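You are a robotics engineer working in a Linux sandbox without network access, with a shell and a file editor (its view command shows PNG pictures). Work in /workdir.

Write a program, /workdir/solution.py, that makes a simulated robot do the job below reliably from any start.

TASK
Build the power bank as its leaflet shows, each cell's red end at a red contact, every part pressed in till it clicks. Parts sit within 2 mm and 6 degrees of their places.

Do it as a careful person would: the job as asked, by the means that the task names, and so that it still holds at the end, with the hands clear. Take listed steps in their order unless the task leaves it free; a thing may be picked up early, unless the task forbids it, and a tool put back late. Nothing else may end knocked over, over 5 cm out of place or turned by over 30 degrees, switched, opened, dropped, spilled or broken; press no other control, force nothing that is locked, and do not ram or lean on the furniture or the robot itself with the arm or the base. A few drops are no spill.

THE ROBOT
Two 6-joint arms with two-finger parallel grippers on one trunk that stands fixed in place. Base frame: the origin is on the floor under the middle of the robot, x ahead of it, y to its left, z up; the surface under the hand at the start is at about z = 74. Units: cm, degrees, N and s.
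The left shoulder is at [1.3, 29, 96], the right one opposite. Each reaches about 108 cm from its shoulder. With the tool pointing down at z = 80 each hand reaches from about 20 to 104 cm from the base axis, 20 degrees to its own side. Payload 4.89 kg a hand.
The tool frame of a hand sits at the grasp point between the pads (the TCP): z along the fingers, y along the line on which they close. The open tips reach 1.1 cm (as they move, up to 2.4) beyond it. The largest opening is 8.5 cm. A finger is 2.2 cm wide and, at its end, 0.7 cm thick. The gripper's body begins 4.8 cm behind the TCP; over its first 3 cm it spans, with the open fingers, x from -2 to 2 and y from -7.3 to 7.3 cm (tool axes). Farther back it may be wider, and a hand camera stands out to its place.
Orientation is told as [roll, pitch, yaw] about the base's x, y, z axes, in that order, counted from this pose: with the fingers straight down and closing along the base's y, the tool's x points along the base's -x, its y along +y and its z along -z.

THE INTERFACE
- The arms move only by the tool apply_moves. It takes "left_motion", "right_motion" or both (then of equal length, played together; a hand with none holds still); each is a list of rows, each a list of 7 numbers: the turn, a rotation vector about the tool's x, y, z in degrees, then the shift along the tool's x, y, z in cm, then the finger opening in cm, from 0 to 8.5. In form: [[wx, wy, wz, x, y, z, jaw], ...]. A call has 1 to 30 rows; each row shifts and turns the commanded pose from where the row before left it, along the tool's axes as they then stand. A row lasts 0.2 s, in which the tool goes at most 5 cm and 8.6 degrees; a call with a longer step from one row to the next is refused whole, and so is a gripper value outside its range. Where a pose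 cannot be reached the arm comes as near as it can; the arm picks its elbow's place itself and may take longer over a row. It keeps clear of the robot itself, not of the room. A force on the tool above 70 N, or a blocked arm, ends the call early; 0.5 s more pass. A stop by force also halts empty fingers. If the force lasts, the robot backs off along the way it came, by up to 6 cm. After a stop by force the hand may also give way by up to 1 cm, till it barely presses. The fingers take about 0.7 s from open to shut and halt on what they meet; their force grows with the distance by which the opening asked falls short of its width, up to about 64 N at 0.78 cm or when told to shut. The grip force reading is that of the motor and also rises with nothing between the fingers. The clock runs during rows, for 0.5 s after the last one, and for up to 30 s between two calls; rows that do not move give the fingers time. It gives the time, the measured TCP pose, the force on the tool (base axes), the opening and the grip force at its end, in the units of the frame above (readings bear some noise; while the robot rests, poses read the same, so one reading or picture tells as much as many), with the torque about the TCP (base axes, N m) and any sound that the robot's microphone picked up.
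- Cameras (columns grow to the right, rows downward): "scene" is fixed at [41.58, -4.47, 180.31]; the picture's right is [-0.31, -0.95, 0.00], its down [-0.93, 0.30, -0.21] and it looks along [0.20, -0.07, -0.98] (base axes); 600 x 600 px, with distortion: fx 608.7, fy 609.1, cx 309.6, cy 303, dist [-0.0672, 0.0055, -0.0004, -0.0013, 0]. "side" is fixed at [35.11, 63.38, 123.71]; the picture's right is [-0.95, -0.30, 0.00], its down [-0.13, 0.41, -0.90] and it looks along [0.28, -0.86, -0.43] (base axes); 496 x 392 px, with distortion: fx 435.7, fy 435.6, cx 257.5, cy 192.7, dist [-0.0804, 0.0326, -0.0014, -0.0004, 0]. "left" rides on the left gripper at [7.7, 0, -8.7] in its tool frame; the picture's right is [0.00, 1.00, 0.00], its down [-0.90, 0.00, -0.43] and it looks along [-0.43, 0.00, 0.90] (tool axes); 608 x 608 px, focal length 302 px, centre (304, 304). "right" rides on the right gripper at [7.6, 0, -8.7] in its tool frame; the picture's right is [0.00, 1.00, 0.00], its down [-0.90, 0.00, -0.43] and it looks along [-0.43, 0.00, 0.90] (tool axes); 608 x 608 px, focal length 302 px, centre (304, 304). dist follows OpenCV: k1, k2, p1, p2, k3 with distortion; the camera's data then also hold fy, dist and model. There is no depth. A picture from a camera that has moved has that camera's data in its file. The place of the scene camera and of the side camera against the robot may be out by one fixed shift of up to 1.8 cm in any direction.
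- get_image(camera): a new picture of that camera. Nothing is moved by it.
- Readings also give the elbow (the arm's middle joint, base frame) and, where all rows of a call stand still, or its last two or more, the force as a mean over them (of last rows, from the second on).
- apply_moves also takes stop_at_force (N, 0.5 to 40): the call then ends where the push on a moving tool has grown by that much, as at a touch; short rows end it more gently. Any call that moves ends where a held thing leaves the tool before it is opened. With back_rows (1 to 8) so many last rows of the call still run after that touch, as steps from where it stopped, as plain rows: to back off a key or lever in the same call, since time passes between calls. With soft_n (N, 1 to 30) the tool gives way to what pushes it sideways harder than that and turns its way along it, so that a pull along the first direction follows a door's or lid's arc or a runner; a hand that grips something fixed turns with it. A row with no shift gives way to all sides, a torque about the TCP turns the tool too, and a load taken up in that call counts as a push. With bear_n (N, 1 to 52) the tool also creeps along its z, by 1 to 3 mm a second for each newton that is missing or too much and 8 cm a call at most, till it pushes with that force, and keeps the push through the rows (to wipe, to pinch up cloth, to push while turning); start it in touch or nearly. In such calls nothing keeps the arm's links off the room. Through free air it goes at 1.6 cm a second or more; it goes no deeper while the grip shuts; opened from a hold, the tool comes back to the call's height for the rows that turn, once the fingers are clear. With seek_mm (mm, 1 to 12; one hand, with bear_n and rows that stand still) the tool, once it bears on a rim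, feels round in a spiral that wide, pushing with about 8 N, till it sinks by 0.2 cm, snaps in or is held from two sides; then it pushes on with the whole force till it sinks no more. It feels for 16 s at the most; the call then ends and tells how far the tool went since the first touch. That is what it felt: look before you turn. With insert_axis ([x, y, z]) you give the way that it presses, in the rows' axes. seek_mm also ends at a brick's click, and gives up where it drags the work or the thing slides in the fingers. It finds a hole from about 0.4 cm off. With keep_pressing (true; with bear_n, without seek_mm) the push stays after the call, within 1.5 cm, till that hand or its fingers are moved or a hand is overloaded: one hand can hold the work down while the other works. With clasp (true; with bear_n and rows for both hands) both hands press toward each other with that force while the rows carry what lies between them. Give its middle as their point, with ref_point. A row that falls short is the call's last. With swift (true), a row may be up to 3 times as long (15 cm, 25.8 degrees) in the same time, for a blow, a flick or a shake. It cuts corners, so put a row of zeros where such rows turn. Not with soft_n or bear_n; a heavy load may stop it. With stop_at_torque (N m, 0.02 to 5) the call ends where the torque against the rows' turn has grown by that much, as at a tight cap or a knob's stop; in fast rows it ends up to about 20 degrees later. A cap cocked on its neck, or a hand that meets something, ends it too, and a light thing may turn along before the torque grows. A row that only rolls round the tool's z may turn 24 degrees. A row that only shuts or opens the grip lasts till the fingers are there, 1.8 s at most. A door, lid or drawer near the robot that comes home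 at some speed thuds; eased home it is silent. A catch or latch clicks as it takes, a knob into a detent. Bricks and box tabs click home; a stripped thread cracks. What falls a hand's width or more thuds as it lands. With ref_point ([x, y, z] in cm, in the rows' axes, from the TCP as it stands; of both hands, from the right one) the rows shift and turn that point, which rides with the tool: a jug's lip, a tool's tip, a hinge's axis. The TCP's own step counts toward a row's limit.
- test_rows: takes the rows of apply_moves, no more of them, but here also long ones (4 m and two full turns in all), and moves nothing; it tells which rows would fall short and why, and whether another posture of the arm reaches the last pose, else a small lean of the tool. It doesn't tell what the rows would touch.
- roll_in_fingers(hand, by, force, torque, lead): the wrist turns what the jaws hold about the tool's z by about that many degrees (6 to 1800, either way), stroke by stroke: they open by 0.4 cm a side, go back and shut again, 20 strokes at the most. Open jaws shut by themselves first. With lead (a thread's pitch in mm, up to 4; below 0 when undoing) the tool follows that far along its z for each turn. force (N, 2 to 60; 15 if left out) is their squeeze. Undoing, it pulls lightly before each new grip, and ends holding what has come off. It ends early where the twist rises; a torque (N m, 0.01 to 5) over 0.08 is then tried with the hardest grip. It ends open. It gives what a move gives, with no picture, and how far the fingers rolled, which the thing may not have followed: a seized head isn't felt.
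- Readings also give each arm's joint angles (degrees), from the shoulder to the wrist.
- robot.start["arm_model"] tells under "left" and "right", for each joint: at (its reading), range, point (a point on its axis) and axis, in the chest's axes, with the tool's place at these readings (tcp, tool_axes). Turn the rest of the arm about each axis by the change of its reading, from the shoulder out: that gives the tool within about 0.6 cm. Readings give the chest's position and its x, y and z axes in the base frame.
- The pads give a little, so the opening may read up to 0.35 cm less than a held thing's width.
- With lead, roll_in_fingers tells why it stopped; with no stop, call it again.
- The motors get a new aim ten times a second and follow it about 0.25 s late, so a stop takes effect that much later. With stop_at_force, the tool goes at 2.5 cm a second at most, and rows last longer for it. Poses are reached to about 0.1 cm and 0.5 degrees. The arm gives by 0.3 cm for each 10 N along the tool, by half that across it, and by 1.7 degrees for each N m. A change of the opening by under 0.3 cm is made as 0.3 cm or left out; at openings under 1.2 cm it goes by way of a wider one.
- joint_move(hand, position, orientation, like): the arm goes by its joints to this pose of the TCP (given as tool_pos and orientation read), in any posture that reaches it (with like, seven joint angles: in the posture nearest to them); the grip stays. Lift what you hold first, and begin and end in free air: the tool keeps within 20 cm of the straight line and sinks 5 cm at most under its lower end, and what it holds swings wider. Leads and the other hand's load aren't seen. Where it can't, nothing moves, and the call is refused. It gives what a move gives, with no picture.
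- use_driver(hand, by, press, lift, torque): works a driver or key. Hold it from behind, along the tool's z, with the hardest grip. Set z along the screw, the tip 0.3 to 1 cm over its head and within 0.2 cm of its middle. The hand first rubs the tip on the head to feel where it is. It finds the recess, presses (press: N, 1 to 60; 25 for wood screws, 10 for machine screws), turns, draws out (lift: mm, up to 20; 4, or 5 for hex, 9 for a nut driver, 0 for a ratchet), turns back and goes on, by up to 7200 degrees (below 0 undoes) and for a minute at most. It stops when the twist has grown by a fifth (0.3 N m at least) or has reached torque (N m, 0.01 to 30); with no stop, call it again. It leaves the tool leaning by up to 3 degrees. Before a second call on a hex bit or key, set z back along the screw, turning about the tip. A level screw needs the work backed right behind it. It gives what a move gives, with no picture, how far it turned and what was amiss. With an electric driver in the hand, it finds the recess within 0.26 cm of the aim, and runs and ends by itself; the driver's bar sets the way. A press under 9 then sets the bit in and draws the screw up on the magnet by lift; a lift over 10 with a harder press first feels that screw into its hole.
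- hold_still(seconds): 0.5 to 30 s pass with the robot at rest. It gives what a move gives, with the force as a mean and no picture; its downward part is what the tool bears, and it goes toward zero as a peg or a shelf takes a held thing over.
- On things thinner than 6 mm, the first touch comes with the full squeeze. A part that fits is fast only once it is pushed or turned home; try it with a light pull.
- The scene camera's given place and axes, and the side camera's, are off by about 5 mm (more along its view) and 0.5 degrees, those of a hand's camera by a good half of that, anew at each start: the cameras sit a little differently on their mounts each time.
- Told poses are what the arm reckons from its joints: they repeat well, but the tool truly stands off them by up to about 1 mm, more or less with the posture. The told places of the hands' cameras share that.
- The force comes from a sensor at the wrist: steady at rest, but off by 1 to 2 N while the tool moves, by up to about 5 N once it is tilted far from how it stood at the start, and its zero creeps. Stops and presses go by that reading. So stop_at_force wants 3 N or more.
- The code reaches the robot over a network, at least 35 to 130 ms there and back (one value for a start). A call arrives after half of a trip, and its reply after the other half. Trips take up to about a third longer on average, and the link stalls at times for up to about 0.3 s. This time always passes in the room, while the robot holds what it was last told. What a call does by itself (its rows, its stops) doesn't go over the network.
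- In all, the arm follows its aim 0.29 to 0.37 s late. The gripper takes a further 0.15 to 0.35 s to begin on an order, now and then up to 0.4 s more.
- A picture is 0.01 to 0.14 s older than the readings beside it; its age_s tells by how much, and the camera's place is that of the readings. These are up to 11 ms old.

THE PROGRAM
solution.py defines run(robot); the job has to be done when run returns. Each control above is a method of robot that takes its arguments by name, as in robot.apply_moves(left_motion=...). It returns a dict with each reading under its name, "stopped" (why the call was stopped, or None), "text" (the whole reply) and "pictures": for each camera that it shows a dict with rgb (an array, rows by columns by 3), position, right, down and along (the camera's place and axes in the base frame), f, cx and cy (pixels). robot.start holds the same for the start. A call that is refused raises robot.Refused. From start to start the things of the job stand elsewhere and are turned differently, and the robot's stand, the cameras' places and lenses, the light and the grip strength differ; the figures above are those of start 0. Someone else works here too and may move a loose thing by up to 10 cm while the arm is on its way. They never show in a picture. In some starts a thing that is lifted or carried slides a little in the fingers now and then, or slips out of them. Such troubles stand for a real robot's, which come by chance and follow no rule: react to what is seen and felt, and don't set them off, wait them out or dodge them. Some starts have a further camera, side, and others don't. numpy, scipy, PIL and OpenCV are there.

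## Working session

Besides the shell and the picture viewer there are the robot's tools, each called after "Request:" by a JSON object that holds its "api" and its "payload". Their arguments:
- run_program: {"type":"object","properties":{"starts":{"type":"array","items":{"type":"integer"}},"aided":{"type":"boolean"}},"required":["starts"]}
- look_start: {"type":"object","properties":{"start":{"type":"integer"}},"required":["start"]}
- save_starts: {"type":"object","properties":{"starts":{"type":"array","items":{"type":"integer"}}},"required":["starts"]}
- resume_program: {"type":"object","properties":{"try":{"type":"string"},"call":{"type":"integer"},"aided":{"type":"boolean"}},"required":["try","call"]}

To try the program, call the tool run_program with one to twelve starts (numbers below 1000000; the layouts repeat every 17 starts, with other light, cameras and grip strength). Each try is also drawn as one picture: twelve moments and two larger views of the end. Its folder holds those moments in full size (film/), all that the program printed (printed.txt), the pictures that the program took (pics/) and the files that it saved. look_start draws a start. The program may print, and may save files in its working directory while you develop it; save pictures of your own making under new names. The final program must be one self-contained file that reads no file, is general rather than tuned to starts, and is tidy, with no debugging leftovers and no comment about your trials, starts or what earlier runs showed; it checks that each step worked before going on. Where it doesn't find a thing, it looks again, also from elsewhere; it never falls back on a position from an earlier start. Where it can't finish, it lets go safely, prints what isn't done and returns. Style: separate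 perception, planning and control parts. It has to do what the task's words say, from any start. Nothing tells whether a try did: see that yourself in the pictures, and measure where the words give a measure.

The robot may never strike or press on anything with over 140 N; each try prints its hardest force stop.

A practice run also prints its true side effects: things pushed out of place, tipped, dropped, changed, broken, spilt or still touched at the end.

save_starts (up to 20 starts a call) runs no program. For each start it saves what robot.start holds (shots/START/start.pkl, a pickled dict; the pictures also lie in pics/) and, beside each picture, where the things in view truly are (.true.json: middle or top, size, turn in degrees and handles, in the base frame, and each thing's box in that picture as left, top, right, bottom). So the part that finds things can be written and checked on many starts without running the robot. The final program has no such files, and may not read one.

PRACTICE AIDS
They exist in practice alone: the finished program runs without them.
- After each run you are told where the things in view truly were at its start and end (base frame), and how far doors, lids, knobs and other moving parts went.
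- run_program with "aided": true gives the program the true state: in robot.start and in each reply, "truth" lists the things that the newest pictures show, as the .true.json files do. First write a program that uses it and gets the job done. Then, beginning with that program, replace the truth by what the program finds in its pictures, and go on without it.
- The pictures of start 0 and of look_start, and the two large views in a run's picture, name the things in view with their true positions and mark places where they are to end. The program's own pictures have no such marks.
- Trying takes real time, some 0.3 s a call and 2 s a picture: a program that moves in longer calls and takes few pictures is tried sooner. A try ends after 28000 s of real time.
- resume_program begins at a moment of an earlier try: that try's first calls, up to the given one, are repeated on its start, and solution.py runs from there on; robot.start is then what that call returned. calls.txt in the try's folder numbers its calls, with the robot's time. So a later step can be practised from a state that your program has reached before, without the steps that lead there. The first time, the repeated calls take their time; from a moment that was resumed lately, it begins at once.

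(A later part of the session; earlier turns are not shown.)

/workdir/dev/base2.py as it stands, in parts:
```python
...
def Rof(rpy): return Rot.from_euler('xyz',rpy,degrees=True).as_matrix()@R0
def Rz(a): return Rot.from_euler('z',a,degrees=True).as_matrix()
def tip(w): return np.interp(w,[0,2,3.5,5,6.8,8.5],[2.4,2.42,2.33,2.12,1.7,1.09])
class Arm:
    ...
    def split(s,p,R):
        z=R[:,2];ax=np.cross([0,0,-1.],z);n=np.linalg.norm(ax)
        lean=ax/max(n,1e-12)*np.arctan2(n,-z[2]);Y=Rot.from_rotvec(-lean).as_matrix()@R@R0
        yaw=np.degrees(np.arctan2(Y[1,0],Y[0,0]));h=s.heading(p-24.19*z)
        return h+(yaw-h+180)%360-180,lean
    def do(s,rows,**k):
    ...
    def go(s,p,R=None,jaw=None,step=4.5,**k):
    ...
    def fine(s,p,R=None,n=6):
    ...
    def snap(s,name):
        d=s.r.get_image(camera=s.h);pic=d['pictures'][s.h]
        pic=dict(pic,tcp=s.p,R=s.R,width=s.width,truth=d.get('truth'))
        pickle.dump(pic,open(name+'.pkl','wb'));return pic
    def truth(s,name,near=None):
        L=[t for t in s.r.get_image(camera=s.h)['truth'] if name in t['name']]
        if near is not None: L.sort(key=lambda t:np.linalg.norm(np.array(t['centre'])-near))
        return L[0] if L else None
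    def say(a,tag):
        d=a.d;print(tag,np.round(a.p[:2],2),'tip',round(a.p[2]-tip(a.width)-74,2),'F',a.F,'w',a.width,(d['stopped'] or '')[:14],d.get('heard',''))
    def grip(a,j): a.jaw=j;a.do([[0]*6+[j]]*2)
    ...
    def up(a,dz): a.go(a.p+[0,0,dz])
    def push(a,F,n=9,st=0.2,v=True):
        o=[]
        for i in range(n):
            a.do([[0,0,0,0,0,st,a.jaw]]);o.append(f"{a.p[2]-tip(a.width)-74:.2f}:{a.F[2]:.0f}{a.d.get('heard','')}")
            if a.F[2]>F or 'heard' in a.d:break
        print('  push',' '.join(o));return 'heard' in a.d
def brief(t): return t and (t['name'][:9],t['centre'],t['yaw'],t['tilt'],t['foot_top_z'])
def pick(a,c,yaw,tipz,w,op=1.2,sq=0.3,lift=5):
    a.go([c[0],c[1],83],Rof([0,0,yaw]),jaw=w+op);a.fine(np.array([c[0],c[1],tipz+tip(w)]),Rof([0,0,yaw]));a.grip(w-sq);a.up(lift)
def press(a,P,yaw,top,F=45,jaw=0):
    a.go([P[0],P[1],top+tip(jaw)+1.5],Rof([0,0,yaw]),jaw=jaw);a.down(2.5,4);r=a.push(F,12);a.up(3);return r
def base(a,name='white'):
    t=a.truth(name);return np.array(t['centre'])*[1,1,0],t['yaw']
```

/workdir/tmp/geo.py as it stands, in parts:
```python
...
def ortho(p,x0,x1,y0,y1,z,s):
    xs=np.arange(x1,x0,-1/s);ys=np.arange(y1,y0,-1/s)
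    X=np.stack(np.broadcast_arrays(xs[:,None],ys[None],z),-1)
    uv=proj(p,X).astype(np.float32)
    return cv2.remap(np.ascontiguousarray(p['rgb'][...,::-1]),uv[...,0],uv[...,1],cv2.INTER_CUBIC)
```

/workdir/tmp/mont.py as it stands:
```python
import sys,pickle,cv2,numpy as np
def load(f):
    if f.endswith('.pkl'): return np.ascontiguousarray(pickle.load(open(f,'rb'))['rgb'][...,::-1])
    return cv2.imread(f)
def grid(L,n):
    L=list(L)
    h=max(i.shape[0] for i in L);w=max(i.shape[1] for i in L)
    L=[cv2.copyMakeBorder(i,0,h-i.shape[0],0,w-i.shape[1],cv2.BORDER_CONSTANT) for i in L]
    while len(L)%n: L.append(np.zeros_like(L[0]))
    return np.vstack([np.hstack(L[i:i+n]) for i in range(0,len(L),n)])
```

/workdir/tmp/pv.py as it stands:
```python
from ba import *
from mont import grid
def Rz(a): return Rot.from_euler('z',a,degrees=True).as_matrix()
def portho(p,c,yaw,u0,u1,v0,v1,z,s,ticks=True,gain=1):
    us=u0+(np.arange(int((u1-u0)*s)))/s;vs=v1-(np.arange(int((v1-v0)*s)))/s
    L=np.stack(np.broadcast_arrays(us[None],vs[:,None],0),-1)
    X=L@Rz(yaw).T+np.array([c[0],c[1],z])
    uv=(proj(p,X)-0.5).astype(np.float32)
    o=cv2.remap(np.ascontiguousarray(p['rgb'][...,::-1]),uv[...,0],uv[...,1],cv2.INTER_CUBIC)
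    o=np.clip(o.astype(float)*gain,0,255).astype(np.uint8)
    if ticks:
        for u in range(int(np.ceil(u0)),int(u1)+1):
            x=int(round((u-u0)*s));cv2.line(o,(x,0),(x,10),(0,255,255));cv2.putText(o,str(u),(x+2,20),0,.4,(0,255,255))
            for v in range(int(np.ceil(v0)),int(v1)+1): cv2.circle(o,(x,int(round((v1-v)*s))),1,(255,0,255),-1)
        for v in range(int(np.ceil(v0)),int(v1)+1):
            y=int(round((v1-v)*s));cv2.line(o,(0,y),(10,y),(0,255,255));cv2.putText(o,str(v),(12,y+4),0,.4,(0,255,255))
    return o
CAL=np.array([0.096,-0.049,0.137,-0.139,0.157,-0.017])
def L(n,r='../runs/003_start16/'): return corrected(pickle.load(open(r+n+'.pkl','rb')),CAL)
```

```bash
cd /workdir/tmp; tail -3 ../runs/011_start16/calls.txt; python -c "
from mont import *
L=[cv2.resize(load(f'../runs/011_start16/{n}.pkl')[230:430,204:404],None,fx=3,fy=3,interpolation=cv2.INTER_CUBIC) for n in ('boardheld','boardover','boardset','boardlaid','boardin','c7in')]
cv2.imwrite('a.png',np.clip(grid(L,3)*1.4,0,255).astype(np.uint8))"
```

```text
349 461.5 s get_image
350 461.6 s get_image
351 461.6 s get_image
```

View /workdir/tmp/a.png

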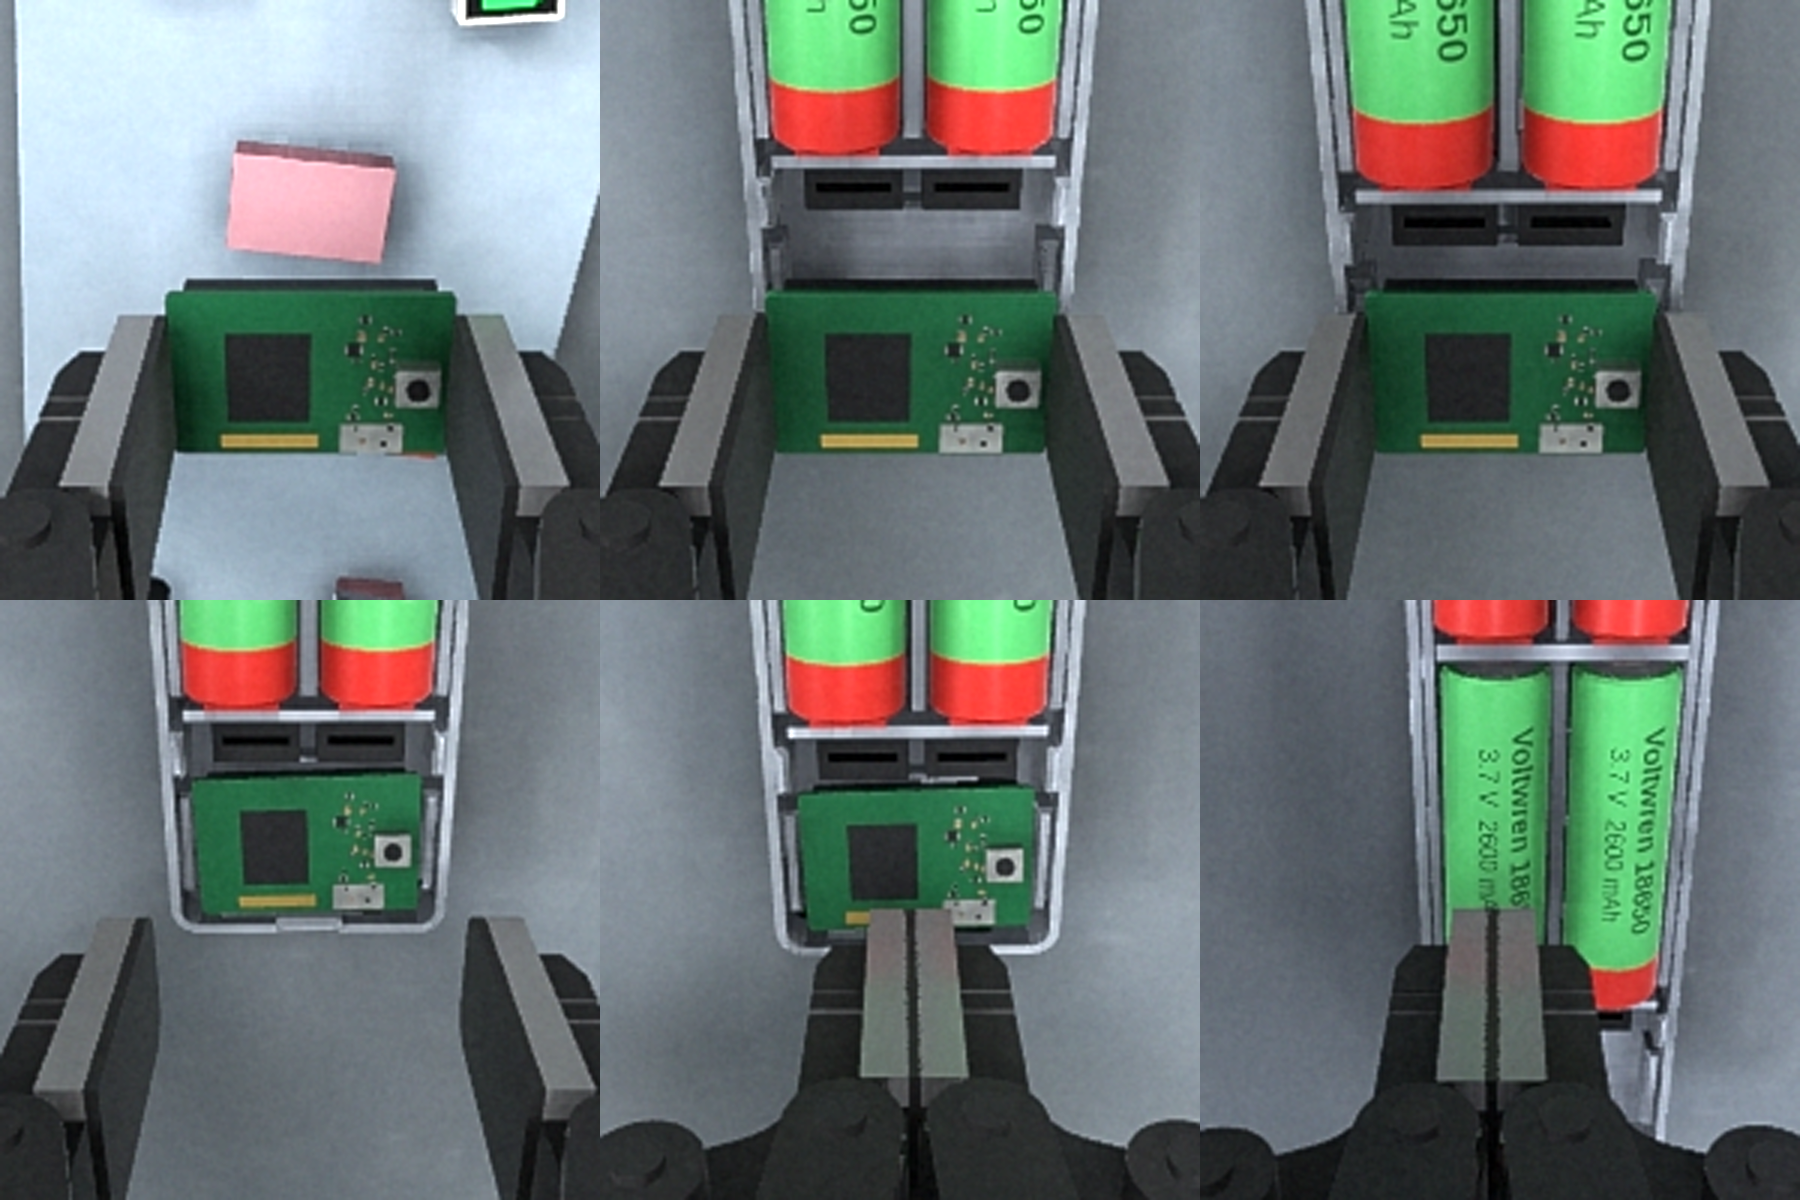

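```bash
cd /workdir; grep hold_still runs/011_start16/calls.txt; cat > dev/e7.py <<'E'
def run(robot):
    a=Arm(robot,'right');a.jaw=3.7
    C,Y=base(a,'grey');P=C+Rz(Y)@[7.52,0,0]
    a.push(6,14,0.15);print(brief(a.truth('board')));a.snap('boardset');a.grip(4.4);a.up(3);a.snap('boardlaid');print(brief(a.truth('board')))
    press(a,P,Y,77.6);a.snap('boardin');print(brief(a.truth('board')),brief(a.truth('grey')))
    for k,(c,v) in enumerate((((74.4,-28.9),0.9),((68.9,-28.3),-0.9))):
        pick(a,np.array(c)+Rz(-96)[:2,0]*0.65,-96,75.85,1.1);a.snap(f'fuseheld{k}');a.go([45.8,-16,85],Rof([0,0,-90]));C,Y=base(a,'grey');P=C+Rz(Y)@[5.5+0.65,v,0]
        a.fine(np.array([P[0],P[1],74+3.14+1.25+0.5+2.41]),Rof([0,0,Y]));a.snap(f'fuseover{k}');print(C,Y,brief(a.truth('fuse',a.p)))
        robot.hold_still(seconds=0.5)
        a.push(8,14,0.15);print(brief(a.truth('fuse',a.p)));a.snap(f'fuseset{k}');a.grip(1.5);a.up(2);a.snap(f'fuselaid{k}');print(brief(a.truth('fuse',a.p)))
        press(a,P,Y,77.9);a.snap(f'fusein{k}');print(brief(a.truth('fuse',a.p)),brief(a.truth('grey')))
E
cat dev/base2.py dev/e7.py > solution.py
```

```text
184 253.1 s hold_still
333 442.9 s hold_still
```

Request:
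{"api": "resume_program", "payload": {"try": "runs/011_start16", "call": 333, "aided": true}}

```text
start 16: the program ran to its end; ended at 570 s after 132 calls; force stops 0; side effects: none; picture: runs/012_start16/film.png
truly, at the start (base frame, cm): white bottom shell middle [49.9, -23.0, 74.7], turned 163.0 degrees; grey middle shell middle [55.5, -40.6, 75.2], turned -86.0 degrees; torch module middle [70.0, -17.9, 75.7], turned -104.0 degrees; green control board middle [72.2, -23.6, 75.8], turned -90.0 degrees; charge display middle [75.6, -18.6, 75.7], turned -86.0 degrees; red blade fuse middle [74.4, -28.9, 75.4], turned -96.0 degrees; red blade fuse middle [68.9, -28.3, 75.4], turned -96.0 degrees; teal top cover middle [71.0, -52.1, 74.6], turned -9.0 degrees; smoked window pane middle [73.7, -35.5, 75.4], turned -103.0 degrees; orange power button middle [44.2, -44.8, 74.6], turned -22.0 degrees; green lithium cell middle [48.6, 14.1, 74.9], turned 16.0 degrees; green lithium cell middle [61.7, 6.7, 75.4], turned 90.0 degrees; green lithium cell middle [65.9, 6.7, 75.4], turned -90.0 degrees; green lithium cell middle [79.8, 9.9, 74.9], turned -108.0 degrees; green lithium cell middle [57.5, -2.7, 75.4], turned 90.0 degrees; green lithium cell middle [61.7, -2.7, 75.4], turned -90.0 degrees
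truly, at the end (base frame, cm): white bottom shell middle [45.7, -9.9, 74.7], turned -89.0 degrees; grey middle shell middle [45.7, -9.9, 76.4], turned -89.0 degrees; green control board middle [45.8, -17.4, 76.9], turned -89.0 degrees; charge display middle [75.6, -18.6, 75.7], turned -86.0 degrees; red blade fuse middle [46.5, -15.4, 77.5], turned -88.0 degrees; red blade fuse middle [44.7, -15.4, 77.5], turned -91.0 degrees; teal top cover middle [71.0, -52.1, 74.6], turned -9.0 degrees; smoked window pane middle [73.7, -35.5, 75.4], turned -103.0 degrees; green lithium cell middle [46.7, -4.2, 77.3], turned -89.0 degrees; green lithium cell middle [44.5, -4.2, 77.3], turned -90.0 degrees; green lithium cell middle [46.9, -11.3, 77.3], turned -89.0 degrees; green lithium cell middle [44.6, -11.3, 77.3], turned -90.0 degrees; brass thumb nut middle [53.0, 35.9, 75.2], turned -90.0 degrees; brass thumb nut middle [53.0, 31.3, 75.2], turned -90.0 degrees; brass thumb nut middle [53.0, 26.7, 75.2], turned -90.0 degrees; white spacer middle [59.0, 35.9, 74.9], turned -90.0 degrees
  push 4.80:0 4.63:1 4.49:0 4.34:1 4.18:0 4.05:1 3.90:1 3.69:1 3.60:1 3.44:1 3.33:1 3.29:5 3.25:8
('green con', [46.0, -17.5, 77.3], -89.0, 0, [76.7, 77.9])
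go [ 45.98 -17.48  82.55] err [-0.02 -0.07 -0.31] 
('green con', [46.0, -17.4, 77.0], -88.0, 0, [76.5, 77.6])
  push 3.22:6 3.20:11 3.17:17 3.16:22 3.05:24snap
('green con', [46.1, -17.4, 76.9], -88.0, 0, [76.4, 77.5]) ('grey midd', [45.9, -9.9, 76.4], -88.0, 0, [75.2, 77.6])
fine [0.04 0.02 0.02]
fine [ 0.01 -0.04  0.03]
[45.9 -9.9  0. ] -88.0 ('red blade', [47.0, -15.4, 78.5], -88.0, 0, [77.7, 79.2])
  push 4.72:1 4.63:0 4.48:2 4.39:4 4.35:6 4.28:8
('red blade', [47.0, -15.4, 77.8], -88.0, 0, [77.0, 78.6])
go [ 47.03 -16.04  82.7 ] err [-0.02 -0.01 -0.29] 
('red blade', [46.6, -15.4, 77.7], -88.0, 33, [76.7, 78.7])
  push 4.57:4 4.26:3 4.16:5 4.13:9 4.05:11 4.01:15 4.00:20 3.92:22 3.82:26 3.58:23 3.53:28 3.50:30
('red blade', [46.0, -15.4, 77.5], -89.0, 34, [76.6, 78.5]) ('grey midd', [45.4, -9.9, 76.4], -91.0, 0, [75.2, 77.6])
fine [0.04 0.04 0.01]
[45.4 -9.9  0. ] -91.0 ('red blade', [44.4, -15.4, 78.6], -91.0, 1, [77.8, 79.4])
  push 4.71:1 4.59:0 4.44:0 4.34:0 4.25:4 4.20:6 4.16:9
('red blade', [44.5, -15.4, 77.9], -91.0, 1, [77.1, 78.7])
go [ 44.41 -16.05  82.62] err [-0.01  0.01 -0.36] 
('red blade', [44.3, -15.5, 77.8], -90.0, 33, [76.8, 78.7])
  push 4.65:5 4.56:9 4.54:14 4.37:14 4.36:19 4.35:24 4.36:27 4.34:32 4.31:38 4.30:43 4.29:48
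('red blade', [44.7, -15.4, 77.5], -91.0, 31, [76.5, 78.5]) ('grey midd', [45.7, -9.9, 76.4], -89.0, 0, [75.2, 77.6])
```

```bash
cd /workdir/tmp; grep hold_still ../runs/012_start16/calls.txt; python -c "
from mont import *
L=[cv2.resize(load(f'../runs/012_start16/{n}.pkl')[250:400,229:379],None,fx=3,fy=3,interpolation=cv2.INTER_CUBIC) for n in ('fuseheld0','fuseover0','fuseset0','fuselaid0','fusein0','fuseover1','fuseset1','fuselaid1')]
cv2.imwrite('a.png',np.clip(grid(L,4)*1.4,0,255).astype(np.uint8))"
```

```text
184 253.1 s hold_still
333 442.9 s hold_still
387 497.4 s hold_still
435 543.4 s hold_still
```

View /workdir/tmp/a.png

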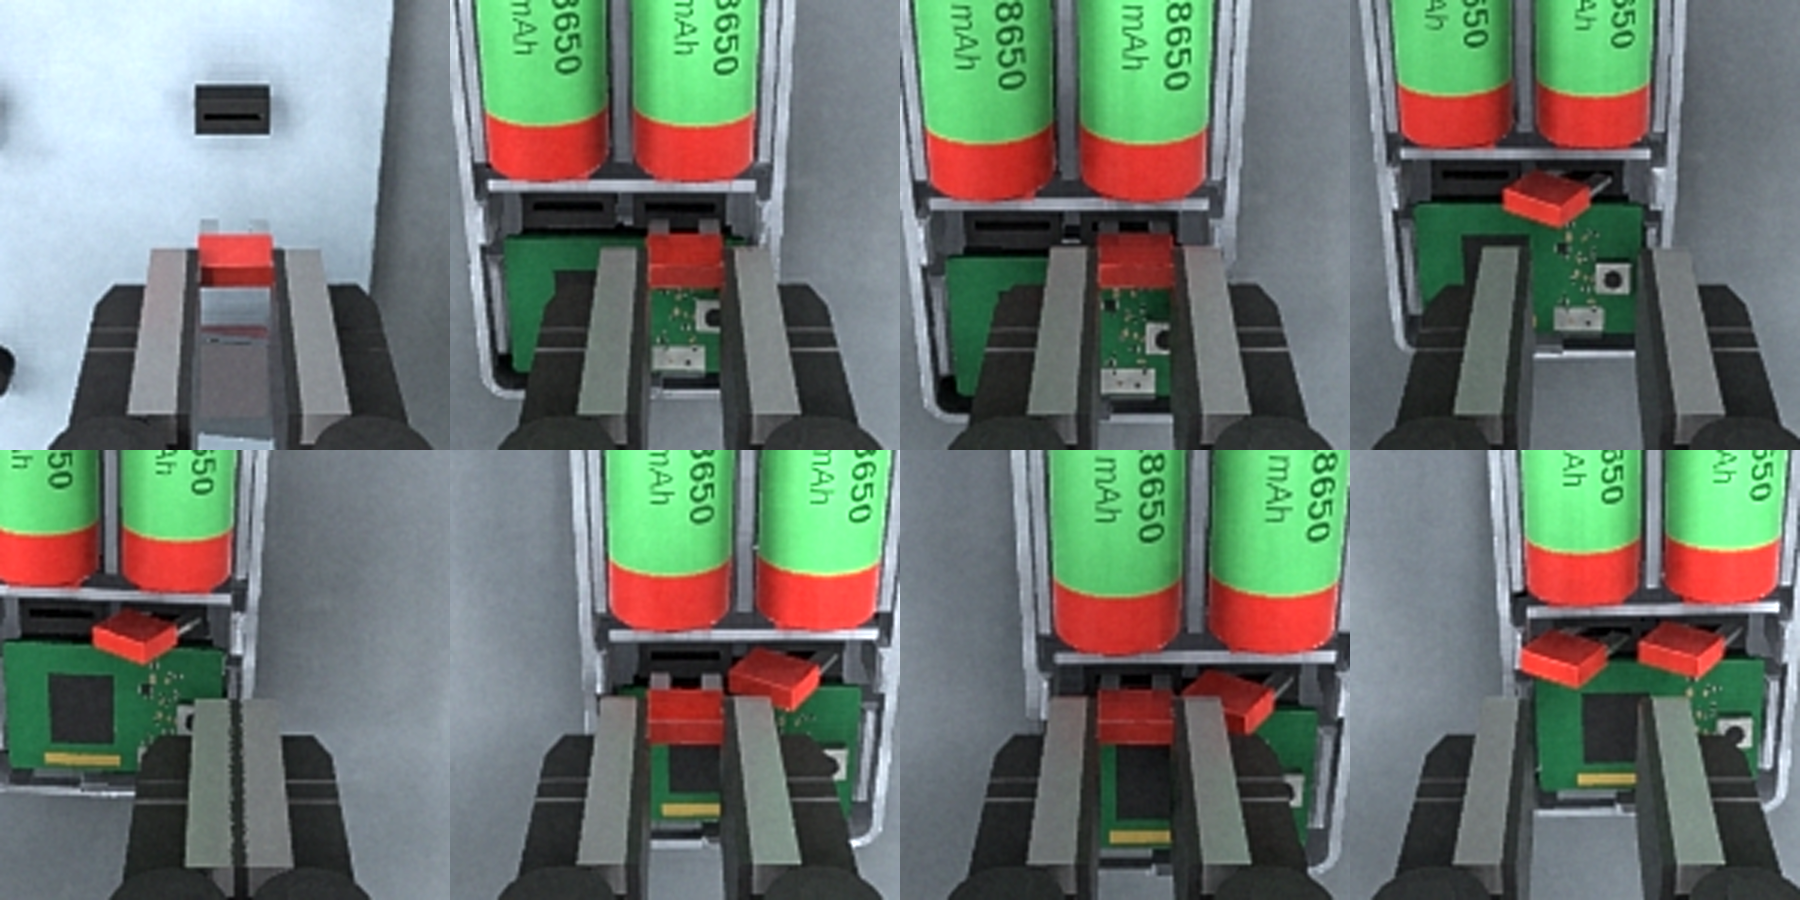

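```bash
cd /workdir
cat tmp/tab.py | head -40; python - <<'E'
import pickle,json,numpy as np
d=pickle.load(open('shots/16/start.pkl','rb'))
m=d['arm_model']['right']
print({k:(v if k!='joints' else None) for k,v in m.items()})
for j in (m['joints'] if 'joints' in m else []): print(j)
E
```

```text
import json,glob,pickle
for s in range(17):
    T={}
    for f in glob.glob(f'shots/{s}/pics/*.true.json'):
        for t in json.load(open(f))['things']:
            T[(t['name'],tuple(t['centre']))]=t
    d=pickle.load(open(f'shots/{s}/start.pkl','rb'))
    print('==',s,d['left_tool_pos'],d['right_tool_pos'],d['chest position'],list(d['pictures']), d['arm_model']['left']['point'][0])
    out={}
    for (n,c),t in sorted(T.items()):
        out.setdefault(n.split()[-1] if 'shell' not in n else n.split()[0],[]).append(f"{c[0]:.0f},{c[1]:.0f},{c[2]}/{t['yaw']:.0f}"+(f"t{t['tilt']}" if t['tilt'] else ''))
    print(' | '.join(k+' '+' '.join(v) for k,v in out.items()))
{'at': [-17.16, 13.04, 0.0, 96.02, 109.09, 89.95, -17.09], 'range': [[-170.0, 170.0], [-95.0, 112.0], [0.0, 0.0], [2.0, 164.0], [-66.0, 273.0], [-170.0, 170.0], [-175.0, 175.0]], 'point': [[6.0, -42.0, 0.0], [10.07, -28.81, 0.0], [10.07, -28.81, 0.0], [15.37, -44.16, 41.4], [50.77, -55.09, 28.61], [54.52, -42.95, 28.61], [64.08, -45.9, 18.61]], 'axis': [[0.0, 0.0, 1.0], [0.295, 0.9555, 0.0], [0.0, 0.0, 0.0], [0.295, 0.9555, 0.0], [-0.295, -0.9555, 0.0], [-0.9555, 0.295, -0.0006], [0.0008, 0.0006, -1.0]], 'slides': [False, False, False, False, False, False, False], 'tcp': [64.09, -45.89, 4.41], 'tool_axes': [[-1.0, 0.0011, -0.0008], [0.0011, 1.0, 0.0006], [0.0008, 0.0006, -1.0]]}
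```

```bash
cd /workdir/tmp; python - <<'E'
from pv import *
from mont import *
import json
L=[]
for s in (16,4,9,12):
    o=None
    for n in ('sv_r0','sv_r1'):
        p=pickle.load(open(f'../runs/007_start{s}/{n}.pkl','rb'))
        L.append(ortho(p,35,90,-75,-25,74,8))
        for y in range(-75,-25,5): cv2.putText(L[-1],str(-y),(int((-25-y)*8)-8,12),0,.4,(0,255,255))
cv2.imwrite('a.png',grid(L,4))
for s in range(17):
    T=json.load(open(f'../shots/{s}/pics/000_scene.true.json'))['things']+json.load(open(f'../shots/{s}/pics/000_right.true.json'))['things']
    f=lambda n:[(t['centre'][:2],t['yaw']) for t in T if n in t['name']][:1]
    print(s,f('cover'),f('button'),f('pane'),f('grey'))
E
```

```text
0 [([75.8, -47.6], 69.0)] [([76.1, -4.4], -1.0)] [([82.5, -29.3], -95.0)] [([59.6, -43.4], 94.0)]
1 [([75.4, -45.3], -105.0)] [([55.5, -9.4], 68.0)] [([80.1, -25.3], -97.0)] [([47.6, -29.1], -20.0)]
2 [([75.2, -41.1], 76.0)] [([72.6, -16.1], 127.0)] [([85.1, -24.3], -97.0)] [([50.9, -36.8], -145.0)]
3 [([76.2, -40.3], -95.0)] [([48.6, -3.8], -50.0)] [([75.1, -24.3], -97.0)] [([49.2, -39.1], 46.0)]
4 [([69.2, -49.8], -16.0)] [([66.6, -27.1], -59.0)] [([79.0, -26.4], -97.0)] [([43.0, -18.7], 100.0)]
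5 [([78.7, -47.1], -100.0)] [([75.1, -21.9], 36.0)] [([85.1, -29.3], -97.0)] [([64.7, -32.2], -8.0)]
6 [([64.5, -54.9], -100.0)] [([56.1, -11.0], -81.0)] [([75.1, -34.3], -97.0)] [([42.1, -40.1], -8.0)]
7 [([77.9, -44.7], -120.0)] [([42.1, -20.9], 111.0)] [([80.1, -24.3], -97.0)] [([62.8, -33.5], 116.0)]
8 [([68.7, -40.6], 62.0)] [([63.3, -27.2], -19.0)] [([80.1, -24.3], -97.0)] [([46.1, -36.0], -45.0)]
9 [([71.0, -49.4], -174.0)] [([65.9, -6.2], 176.0)] [([79.4, -31.3], -90.0)] [([51.4, -41.8], -119.0)]
10 [([78.3, -46.8], -5.0)] [([79.3, -19.3], -102.0)] [([74.2, -25.4], -94.0)] [([47.3, -29.1], 102.0)]
11 [([70.2, -46.4], 62.0)] [([57.5, -10.7], -142.0)] [([75.1, -24.3], -97.0)] [([54.9, -43.3], 104.0)]
12 [([71.8, -54.8], -87.0)] [([54.2, -13.2], 3.0)] [([76.8, -34.9], -92.0)] [([44.5, -48.3], 74.0)]
13 [([77.7, -42.6], 77.0)] [([62.4, -29.5], 88.0)] [([80.1, -24.3], -97.0)] [([43.7, -38.6], -48.0)]
14 [([83.2, -43.3], 64.0)] [([71.9, -16.0], -126.0)] [([87.1, -25.9], -94.0)] [([59.7, -45.2], -144.0)]
15 [([63.7, -54.6], -78.0)] [([82.8, -10.8], -76.0)] [([80.1, -34.3], -97.0)] [([49.8, -46.7], -84.0)]
16 [([71.0, -52.1], -9.0)] [([44.2, -44.8], -22.0)] [([73.7, -35.5], -103.0)] [([55.5, -40.6], -86.0)]
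```

View /workdir/tmp/a.png

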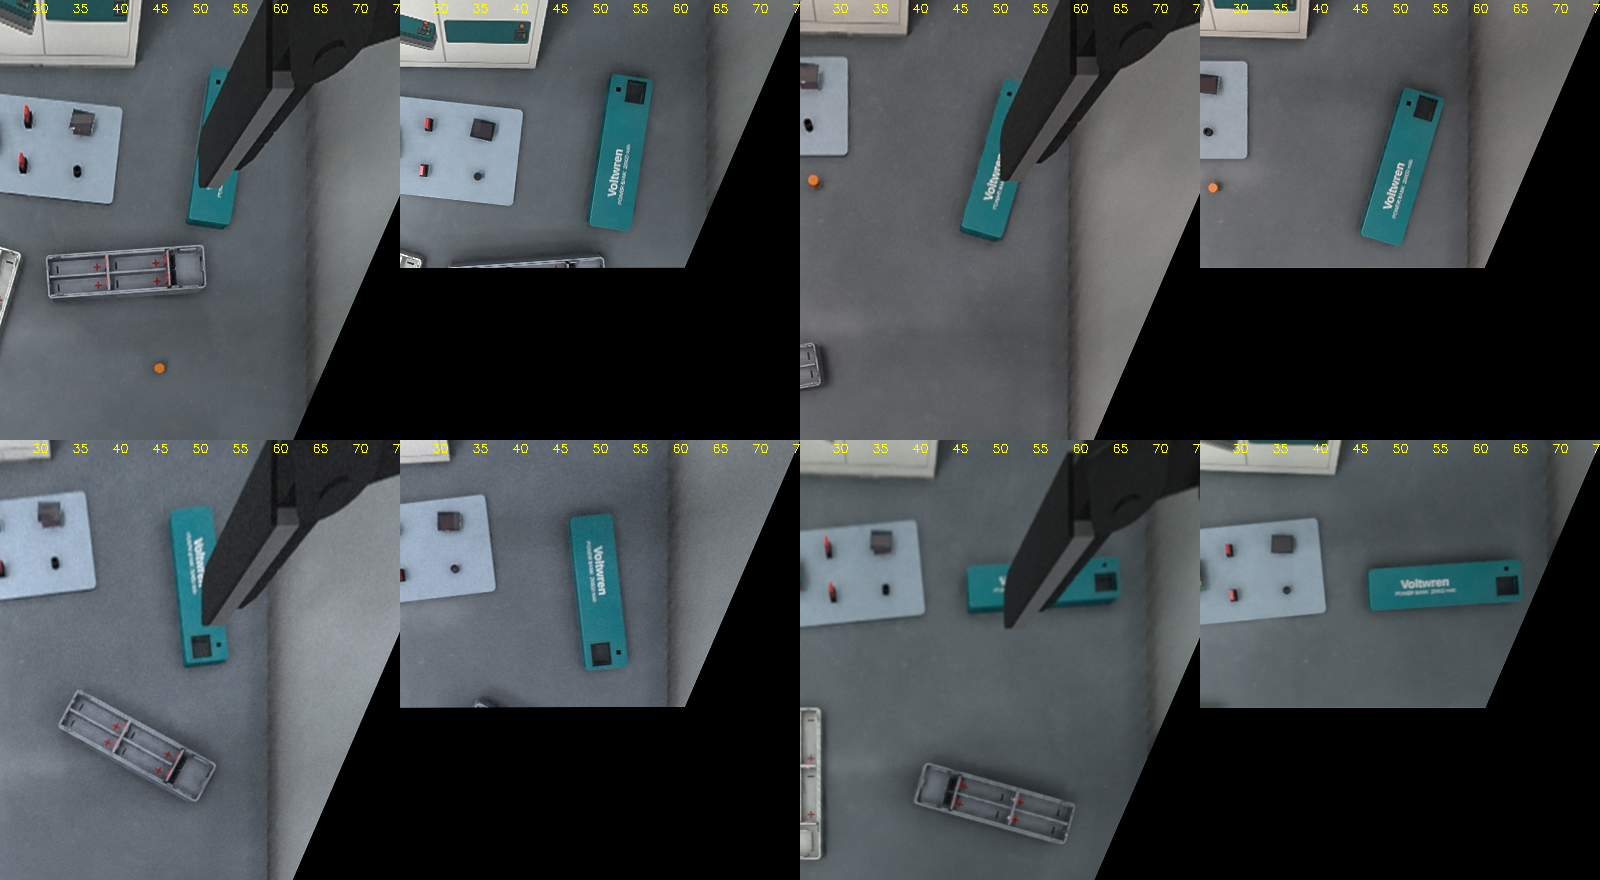

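```bash
cd /workdir; cat > dev/e7.py <<'E'
def seek(a,n,mm):
    d=a.do([[0]*6+[a.jaw]]*3,bear_n=n,seek_mm=mm);a.say('seek');print([l for l in d['text'].split('\n') if ':' not in l or 'seek' in l or 'felt' in l or 'touch' in l],[k for k in d if 'left' not in k and 'right' not in k])
def run(robot):
    a=Arm(robot,'right');a.grip(0.3)
    for k,(c,v) in enumerate((((74.4,-28.9),0.9),((68.9,-28.3),-0.9))):
        if k:
            pick(a,np.array(c)+Rz(-96)[:2,0]*0.65,-96,75.85,1.1,sq=0.8);a.go([45.8,-16,85],Rof([0,0,-90]))
        C,Y=base(a,'grey');P=C+Rz(Y)@[5.5+0.65,v,0]
        if k: a.fine(np.array([P[0],P[1],74+3.14+1.25+0.3+2.41]),Rof([0,0,Y]))
        a.snap(f'fuseover{k}');seek(a,12,2)
        print(brief(a.truth('fuse',a.p)));a.snap(f'fuseset{k}');a.grip(1.5);a.up(2);a.snap(f'fuselaid{k}');print(brief(a.truth('fuse',a.p)))
        press(a,P,Y,77.9);a.snap(f'fusein{k}');print(brief(a.truth('fuse',a.p)),brief(a.truth('grey')))
    robot.hold_still(seconds=0.5)
    pick(a,[75.6,-18.6],-86,75.8,1.8);a.snap('dispheld');a.go([45.2,-17,84],Rof([0,0,-90]));C,Y=base(a,'grey');P=C+Rz(Y)@[7.52,-0.6,0];a.fine(np.array([P[0],P[1],80.8]),Rof([0,0,Y]));a.snap('dispover');print(C,Y,brief(a.truth('display')))
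    a.push(6,14,0.15);print(brief(a.truth('display')));a.snap('dispset');a.grip(2.2);a.up(3);a.snap('displaid');print(brief(a.truth('display')))
    press(a,P,Y,78.2);a.snap('dispin');print(brief(a.truth('display')),brief(a.truth('grey')))
    robot.hold_still(seconds=0.5)
    R=Rof([0,-27,-99]);q=np.array([71,-52.1,0])+Rz(-9)@[0,-2.55-1.0-1.0,74.75];q=q-R[:,2]*tip(8)
    a.go([65,-35,88],Rof([0,0,-99]),jaw=8);a.go(q+[0,12,8],R);a.snap('coverfar');a.go(q+[0,0,4],R);a.snap('covernear');a.go(q,R,step=1);a.say('hook');a.go(q+[0,7.5,0],R,step=0.7);a.say('pulled');a.go(a.p+[0,-1,5]);print(brief(a.truth('cover')))
    robot.hold_still(seconds=0.5)
E
cat dev/base2.py dev/e7.py > solution.py
```

```text
(no output)
```

Request:
{"api": "resume_program", "payload": {"try": "runs/012_start16", "call": 387, "aided": true}}

```text
start 16: the program ran to its end; ended at 639 s after 113 calls; force stops 0; side effects: none; picture: runs/013_start16/film.png
truly, at the start (base frame, cm): white bottom shell middle [49.9, -23.0, 74.7], turned 163.0 degrees; grey middle shell middle [55.5, -40.6, 75.2], turned -86.0 degrees; torch module middle [70.0, -17.9, 75.7], turned -104.0 degrees; green control board middle [72.2, -23.6, 75.8], turned -90.0 degrees; charge display middle [75.6, -18.6, 75.7], turned -86.0 degrees; red blade fuse middle [74.4, -28.9, 75.4], turned -96.0 degrees; red blade fuse middle [68.9, -28.3, 75.4], turned -96.0 degrees; teal top cover middle [71.0, -52.1, 74.6], turned -9.0 degrees; smoked window pane middle [73.7, -35.5, 75.4], turned -103.0 degrees; orange power button middle [44.2, -44.8, 74.6], turned -22.0 degrees; green lithium cell middle [48.6, 14.1, 74.9], turned 16.0 degrees; green lithium cell middle [61.7, 6.7, 75.4], turned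 90.0 degrees; green lithium cell middle [65.9, 6.7, 75.4], turned -90.0 degrees; green lithium cell middle [79.8, 9.9, 74.9], turned -108.0 degrees; green lithium cell middle [57.5, -2.7, 75.4], turned 90.0 degrees; green lithium cell middle [61.7, -2.7, 75.4], turned -90.0 degrees
truly, at the end (base frame, cm): white bottom shell middle [46.1, -9.9, 74.7], turned -88.0 degrees; grey middle shell middle [46.1, -9.9, 76.4], turned -88.0 degrees; green control board middle [46.3, -17.3, 76.9], turned -88.0 degrees; charge display middle [45.7, -17.3, 77.6], turned -88.0 degrees; red blade fuse middle [47.2, -15.3, 77.2], turned -88.0 degrees; red blade fuse middle [45.6, -15.4, 77.5], turned -87.0 degrees; teal top cover middle [71.9, -45.4, 74.6], turned -9.0 degrees; smoked window pane middle [73.7, -35.5, 75.4], turned -103.0 degrees; green lithium cell middle [47.0, -4.1, 77.3], turned -89.0 degrees; green lithium cell middle [44.8, -4.2, 77.3], turned -89.0 degrees; green lithium cell middle [47.2, -11.2, 77.3], turned -88.0 degrees; green lithium cell middle [45.0, -11.3, 77.3], turned -89.0 degrees; pale blue parts board middle [71.8, -27.4, 74.6], turned -96.0 degrees; brass thumb nut middle [53.0, 35.9, 75.2], turned -90.0 degrees; brass thumb nut middle [53.0, 31.3, 75.2], turned -90.0 degrees; brass thumb nut middle [53.0, 26.7, 75.2], turned -90.0 degrees
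seek [ 47.07 -15.97] tip 4.2 F [-3.5 -0.8  9.2] w 1.09  
['the right tool went since the first touch: [0.0, 0.05, -0.09]'] ['stopped', 'text', 'time', 'chest position', 'chest axes', 'truth', 'pictures']
('red blade', [47.0, -15.4, 77.8], -89.0, 2, [77.0, 78.6])
go [ 47.08 -15.97  82.62] err [ 0.04  0.   -0.36] 
('red blade', [47.2, -15.4, 77.8], -89.0, 11, [76.9, 78.7])
  push 4.64:5 4.60:10 4.58:14 4.56:19 4.53:22 4.27:22 4.26:27 3.95:24snap
('red blade', [47.3, -15.4, 77.2], -88.0, 1, [76.4, 78.0]) ('grey midd', [46.2, -9.9, 76.4], -88.0, 0, [75.2, 77.6])
fine [-0.04 -0.03 -0.01]
fine [-0.06 -0.    0.02]
seek [ 45.57 -16.12] tip 4.23 F [-4.5  1.7  9. ] w 1.09  
['the right tool went since the first touch: [0.06, -0.01, -0.06]'] ['stopped', 'text', 'time', 'chest position', 'chest axes', 'truth', 'pictures']
('red blade', [45.5, -15.4, 77.8], -88.0, 2, [77.0, 78.6])
go [ 45.57 -16.12  82.65] err [ 0.07 -0.06 -0.27] 
('red blade', [45.8, -15.4, 77.8], -87.0, 23, [76.9, 78.8])
  push 4.72:5 4.67:10 4.58:11 4.54:15 4.52:20 4.48:24 4.37:26 4.37:30 4.33:35 4.30:40 4.25:44 4.24:48
('red blade', [45.5, -15.4, 77.5], -87.0, 31, [76.6, 78.5]) ('grey midd', [46.0, -9.9, 76.4], -88.0, 0, [75.2, 77.6])
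[46.  -9.9  0. ] -88.0 ('charge di', [45.7, -17.4, 78.3], -88.0, 0, [77.9, 78.8])
  push 4.21:0 4.06:1 3.89:0 3.77:0 3.67:2 3.66:5 3.65:8
('charge di', [45.7, -17.3, 77.7], -88.0, 0, [77.2, 78.1])
go [ 45.69 -17.39  83.09] err [-0.02 -0.01 -0.41] 
('charge di', [45.7, -17.3, 77.7], -88.0, 0, [77.2, 78.1])
  push 4.06:6 4.04:10 3.99:14snap
('charge di', [45.7, -17.3, 77.6], -88.0, 0, [77.1, 78.0]) ('grey midd', [46.1, -9.9, 76.4], -88.0, 0, [75.2, 77.6])
hook [ 70.36 -55.99] tip 0.62 F [-0.9 -0.9  0.8] w 8.01  
pulled [ 70.31 -48.47] tip 0.79 F [-2.2 -3.8  5.1] w 8.04  
('teal top ', [71.9, -45.4, 74.6], -9.0, 0, [74.0, 75.3])
```

```bash
cd /workdir
cat > dev/e7.py <<'E'
def run(robot):
    a=Arm(robot,'right');a.grip(0.3)
    for k,(c,v) in enumerate((((74.4,-28.9),0.9),((68.9,-28.3),-0.9))):
        if k:
            pick(a,np.array(c)+Rz(-96)[:2,0]*0.5,-96,75.85,1.1,sq=0.8);a.go([45.8,-16,85],Rof([0,0,-90]))
        C,Y=base(a,'grey');P=C+Rz(Y)@[5.5+0.5,v,0]
        if k: a.fine(np.array([P[0],P[1],74+3.14+1.25+0.3+2.41]),Rof([0,0,Y]))
        a.snap(f'fuseover{k}');a.push(40,16)
        print(brief(a.truth('fuse',a.p)));a.snap(f'fuseset{k}');a.grip(1.5);a.up(3);a.snap(f'fusein{k}');print(brief(a.truth('fuse',a.p)),brief(a.truth('grey')))
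    robot.hold_still(seconds=0.5)
    pick(a,[75.6,-18.6],-86,75.8,1.8);a.go([45.2,-17,84],Rof([0,0,-90]));C,Y=base(a,'grey');P=C+Rz(Y)@[7.52,-0.6,0];a.fine(np.array([P[0],P[1],80.8]),Rof([0,0,Y]));a.snap('dispover')
    a.push(4,14,0.15);a.grip(2.2);a.up(3);a.snap('displaid')
    press(a,P,Y,78.2);a.snap('dispin')
    R=Rof([0,-27,-99]);q=np.array([71,-52.1,0])+Rz(-9)@[0,-2.55-1.0-1.0,74.75];q=q-R[:,2]*tip(8)
    a.go([65,-35,88],Rof([0,0,-99]),jaw=8);a.go(q+[0,12,8],R);a.go(q+[0,0,4],R);a.go(q,R,step=1);a.go(q+[0,8,0],R,step=0.7);a.go(a.p+[0,-1,5]);t=a.truth('cover');a.go([70,-40,85])
    pick(a,t['centre'],t['yaw'],74.3,5.1,2,lift=7);a.snap('coverheld')
    a.go([51,-10,84],Rof([0,0,-90]));a.snap('coverside');C,Y=base(a,'grey');print(C,Y,brief(a.truth('cover')))
    a.fine(C+[0,0,74+3.28+0.3+2.1+1.3],Rof([0,0,Y]));a.snap('coverover');robot.hold_still(seconds=0.5);a.push(6,14,0.15);print(brief(a.truth('cover')));a.grip(7);a.up(4);a.snap('coverlaid');print(brief(a.truth('cover')))
    for u in (0,4.5,-6.5):
        C,Y=base(a,'cover');r=press(a,C+Rz(Y)@[u,0,0],Y,79,60);print(brief(a.truth('cover')))
        if r:break
    a.go(C+[0,-9,83],jaw=3);a.snap('coverin')
    robot.hold_still(seconds=0.5)
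    pick(a,[73.7,-35.5],-103,75.35,2.3);a.snap('paneheld');a.go([45.2,-17,84],Rof([0,0,-90]));C,Y=base(a,'cover');P=C+Rz(Y)@[7.52,-0.6,0];a.fine(np.array([P[0],P[1],74+4.6+2.42+0.7]),Rof([0,0,Y]));a.snap('paneover');print(C,Y,brief(a.truth('pane')))
    a.push(4,14,0.15);print(brief(a.truth('pane')));a.grip(2.7);a.up(3);a.snap('panelaid');print(brief(a.truth('pane')))
    press(a,P,Y,78.7);a.snap('panein');print(brief(a.truth('pane')))
    robot.hold_still(seconds=0.5)
    pick(a,[44.2,-44.8],-90,74.75,1.2,lift=8);a.snap('buttonheld');a.go([47.2,-17,84],Rof([0,0,-90]));C,Y=base(a,'cover');P=C+Rz(Y)@[7.52,1.5,0];a.fine(np.array([P[0],P[1],74+4.6+2.42+0.75+0.4]),Rof([0,0,Y]));a.snap('buttonover');print(C,Y,brief(a.truth('button')))
    robot.hold_still(seconds=0.5)
    a.push(6,14,0.15);print(brief(a.truth('button')));a.grip(1.7);a.up(3);a.snap('buttonlaid');print(brief(a.truth('button')))
    press(a,P,Y,79.4);a.go(a.p+[0,-2,1],jaw=4);a.snap('buttonin');print(brief(a.truth('button')))
E
cat dev/base2.py dev/e7.py > solution.py
```

```text
(no output)
```

Request:
{"api": "resume_program", "payload": {"try": "runs/012_start16", "call": 387, "aided": true}}

```text
start 16: the program ran to its end; ended at 753 s after 249 calls; force stops 0; side effects: none; picture: runs/014_start16/film.png
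truly, at the start (base frame, cm): white bottom shell middle [49.9, -23.0, 74.7], turned 163.0 degrees; grey middle shell middle [55.5, -40.6, 75.2], turned -86.0 degrees; torch module middle [70.0, -17.9, 75.7], turned -104.0 degrees; green control board middle [72.2, -23.6, 75.8], turned -90.0 degrees; charge display middle [75.6, -18.6, 75.7], turned -86.0 degrees; red blade fuse middle [74.4, -28.9, 75.4], turned -96.0 degrees; red blade fuse middle [68.9, -28.3, 75.4], turned -96.0 degrees; teal top cover middle [71.0, -52.1, 74.6], turned -9.0 degrees; smoked window pane middle [73.7, -35.5, 75.4], turned -103.0 degrees; orange power button middle [44.2, -44.8, 74.6], turned -22.0 degrees; green lithium cell middle [48.6, 14.1, 74.9], turned 16.0 degrees; green lithium cell middle [61.7, 6.7, 75.4], turned 90.0 degrees; green lithium cell middle [65.9, 6.7, 75.4], turned -90.0 degrees; green lithium cell middle [79.8, 9.9, 74.9], turned -108.0 degrees; green lithium cell middle [57.5, -2.7, 75.4], turned 90.0 degrees; green lithium cell middle [61.7, -2.7, 75.4], turned -90.0 degrees
truly, at the end (base frame, cm): white bottom shell middle [47.2, -9.5, 74.7], turned -85.0 degrees; grey middle shell middle [47.2, -9.5, 76.4], turned -85.0 degrees; green control board middle [47.8, -16.9, 76.9], turned -85.0 degrees; charge display middle [47.2, -17.0, 77.6], turned -86.0 degrees; red blade fuse middle [48.6, -14.9, 77.2], turned -85.0 degrees; teal top cover middle [47.1, -9.7, 78.5], turned -83.0 degrees; smoked window pane middle [47.5, -17.2, 78.8], turned -82.0 degrees; orange power button middle [49.6, -16.9, 78.8], turned -11.0 degrees; green lithium cell middle [47.8, -3.7, 77.3], turned -86.0 degrees; green lithium cell middle [45.6, -3.9, 77.3], turned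 -86.0 degrees; green lithium cell middle [48.4, -10.8, 77.3], turned -85.0 degrees; green lithium cell middle [46.2, -10.9, 77.3], turned -86.0 degrees; brass thumb nut middle [53.0, 35.9, 75.2], turned -90.0 degrees; brass thumb nut middle [53.0, 31.3, 75.2], turned -90.0 degrees; brass thumb nut middle [53.0, 26.7, 75.2], turned -90.0 degrees; white spacer middle [59.0, 35.9, 74.9], turned -90.0 degrees
  push 4.71:1 4.53:1 4.42:4 4.33:6 4.28:10 4.26:16 4.21:20 4.20:24 3.88:18 3.68:21snap
('red blade', [47.1, -15.4, 77.2], -88.0, 0, [76.4, 78.0])
go [ 47.09 -16.    83.11] err [-0.09  0.05 -0.81] 
('red blade', [47.1, -15.4, 77.2], -88.0, 0, [76.4, 78.0]) ('grey midd', [46.0, -9.9, 76.4], -88.0, 0, [75.2, 77.6])
  push 4.47:1 4.37:3 4.29:6 4.22:9 4.21:13 4.17:18 4.17:21 4.14:26 4.09:30 3.83:31 3.73:31 3.56:34 3.54:39 3.55:42
('red blade', [45.5, -15.3, 77.7], -89.0, 13, [76.8, 78.5])
go [ 45.52 -15.75  83.02] err [-0.2  -0.15 -1.68] 
('red blade', [45.5, -15.3, 77.8], -90.0, 31, [76.8, 78.7]) ('grey midd', [46.4, -9.9, 76.4], -86.0, 0, [75.2, 77.6])
  push 4.28:1 4.11:0 3.99:0 3.81:1 3.67:0 3.63:5
  push 4.11:5 4.08:10 3.97:13snap
[46.4 -9.9  0. ] -86.0 ('teal top ', [51.0, -10.0, 82.2], -90.0, 0, [81.6, 82.9])
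  push 4.67:-0 4.55:-0 4.40:0 4.29:0 4.08:1 4.02:2 3.98:5 3.95:8
('teal top ', [46.4, -9.9, 78.3], -87.0, 1, [77.5, 79.1])
go [46.4  -9.87 84.05] err [-0.01 -0.06 -0.3 ] 
('teal top ', [46.5, -9.9, 78.2], -86.0, 2, [77.3, 79.2])
  push 4.87:5 4.84:10 4.81:15 4.80:17 4.79:23 4.78:27 4.77:33 4.73:37 4.72:43 4.71:45 4.70:50 4.68:55
('teal top ', [46.7, -9.8, 78.2], -86.0, 2, [77.3, 79.1])
  push 4.94:5 4.91:10 4.90:13 4.87:18 4.86:22 4.83:36 4.80:32 4.78:35 4.76:39 4.70:44 4.69:47 4.67:52
('teal top ', [46.8, -9.7, 78.2], -86.0, 2, [77.3, 79.1])
  push 4.71:5 4.66:10 4.63:12 4.61:18 4.60:22 4.59:27 4.59:32 4.58:36 4.58:39 4.57:44 4.56:48 4.56:52
('teal top ', [47.0, -9.6, 78.2], -86.0, 2, [77.3, 79.1])
[47.  -9.6  0. ] -86.0 ('smoked wi', [46.9, -17.1, 79.5], -86.0, 1, [79.3, 79.7])
  push 5.19:1 5.04:2 4.98:4
('smoked wi', [47.0, -17.1, 79.1], -86.0, 0, [79.0, 79.3])
('smoked wi', [46.8, -17.2, 79.1], -88.0, 2, [78.9, 79.3])
  push 5.09:5 5.00:8 4.96:12 4.92:14 4.89:20 4.88:25 4.87:30 4.86:36 4.85:38 4.77:42snap
('smoked wi', [47.0, -17.0, 79.0], -87.0, 2, [78.8, 79.2])
[47.3 -9.5  0. ] -88.0 ('orange po', [49.1, -17.0, 79.7], -20.0, 0, [79.1, 80.3])
  push 5.54:0 5.45:0 5.24:0 5.14:0 5.01:2 4.91:4 4.90:4 4.90:9
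('orange po', [49.2, -16.9, 78.8], -20.0, 0, [78.2, 79.4])
('orange po', [49.2, -16.8, 79.0], -21.0, 2, [78.4, 79.7])
  push 5.38:6 5.35:9 5.33:13 5.30:17 5.24:22 5.22:25 5.21:30 5.20:35 5.15:38snap
('orange po', [49.6, -16.9, 78.8], -11.0, 4, [78.1, 79.4])
```

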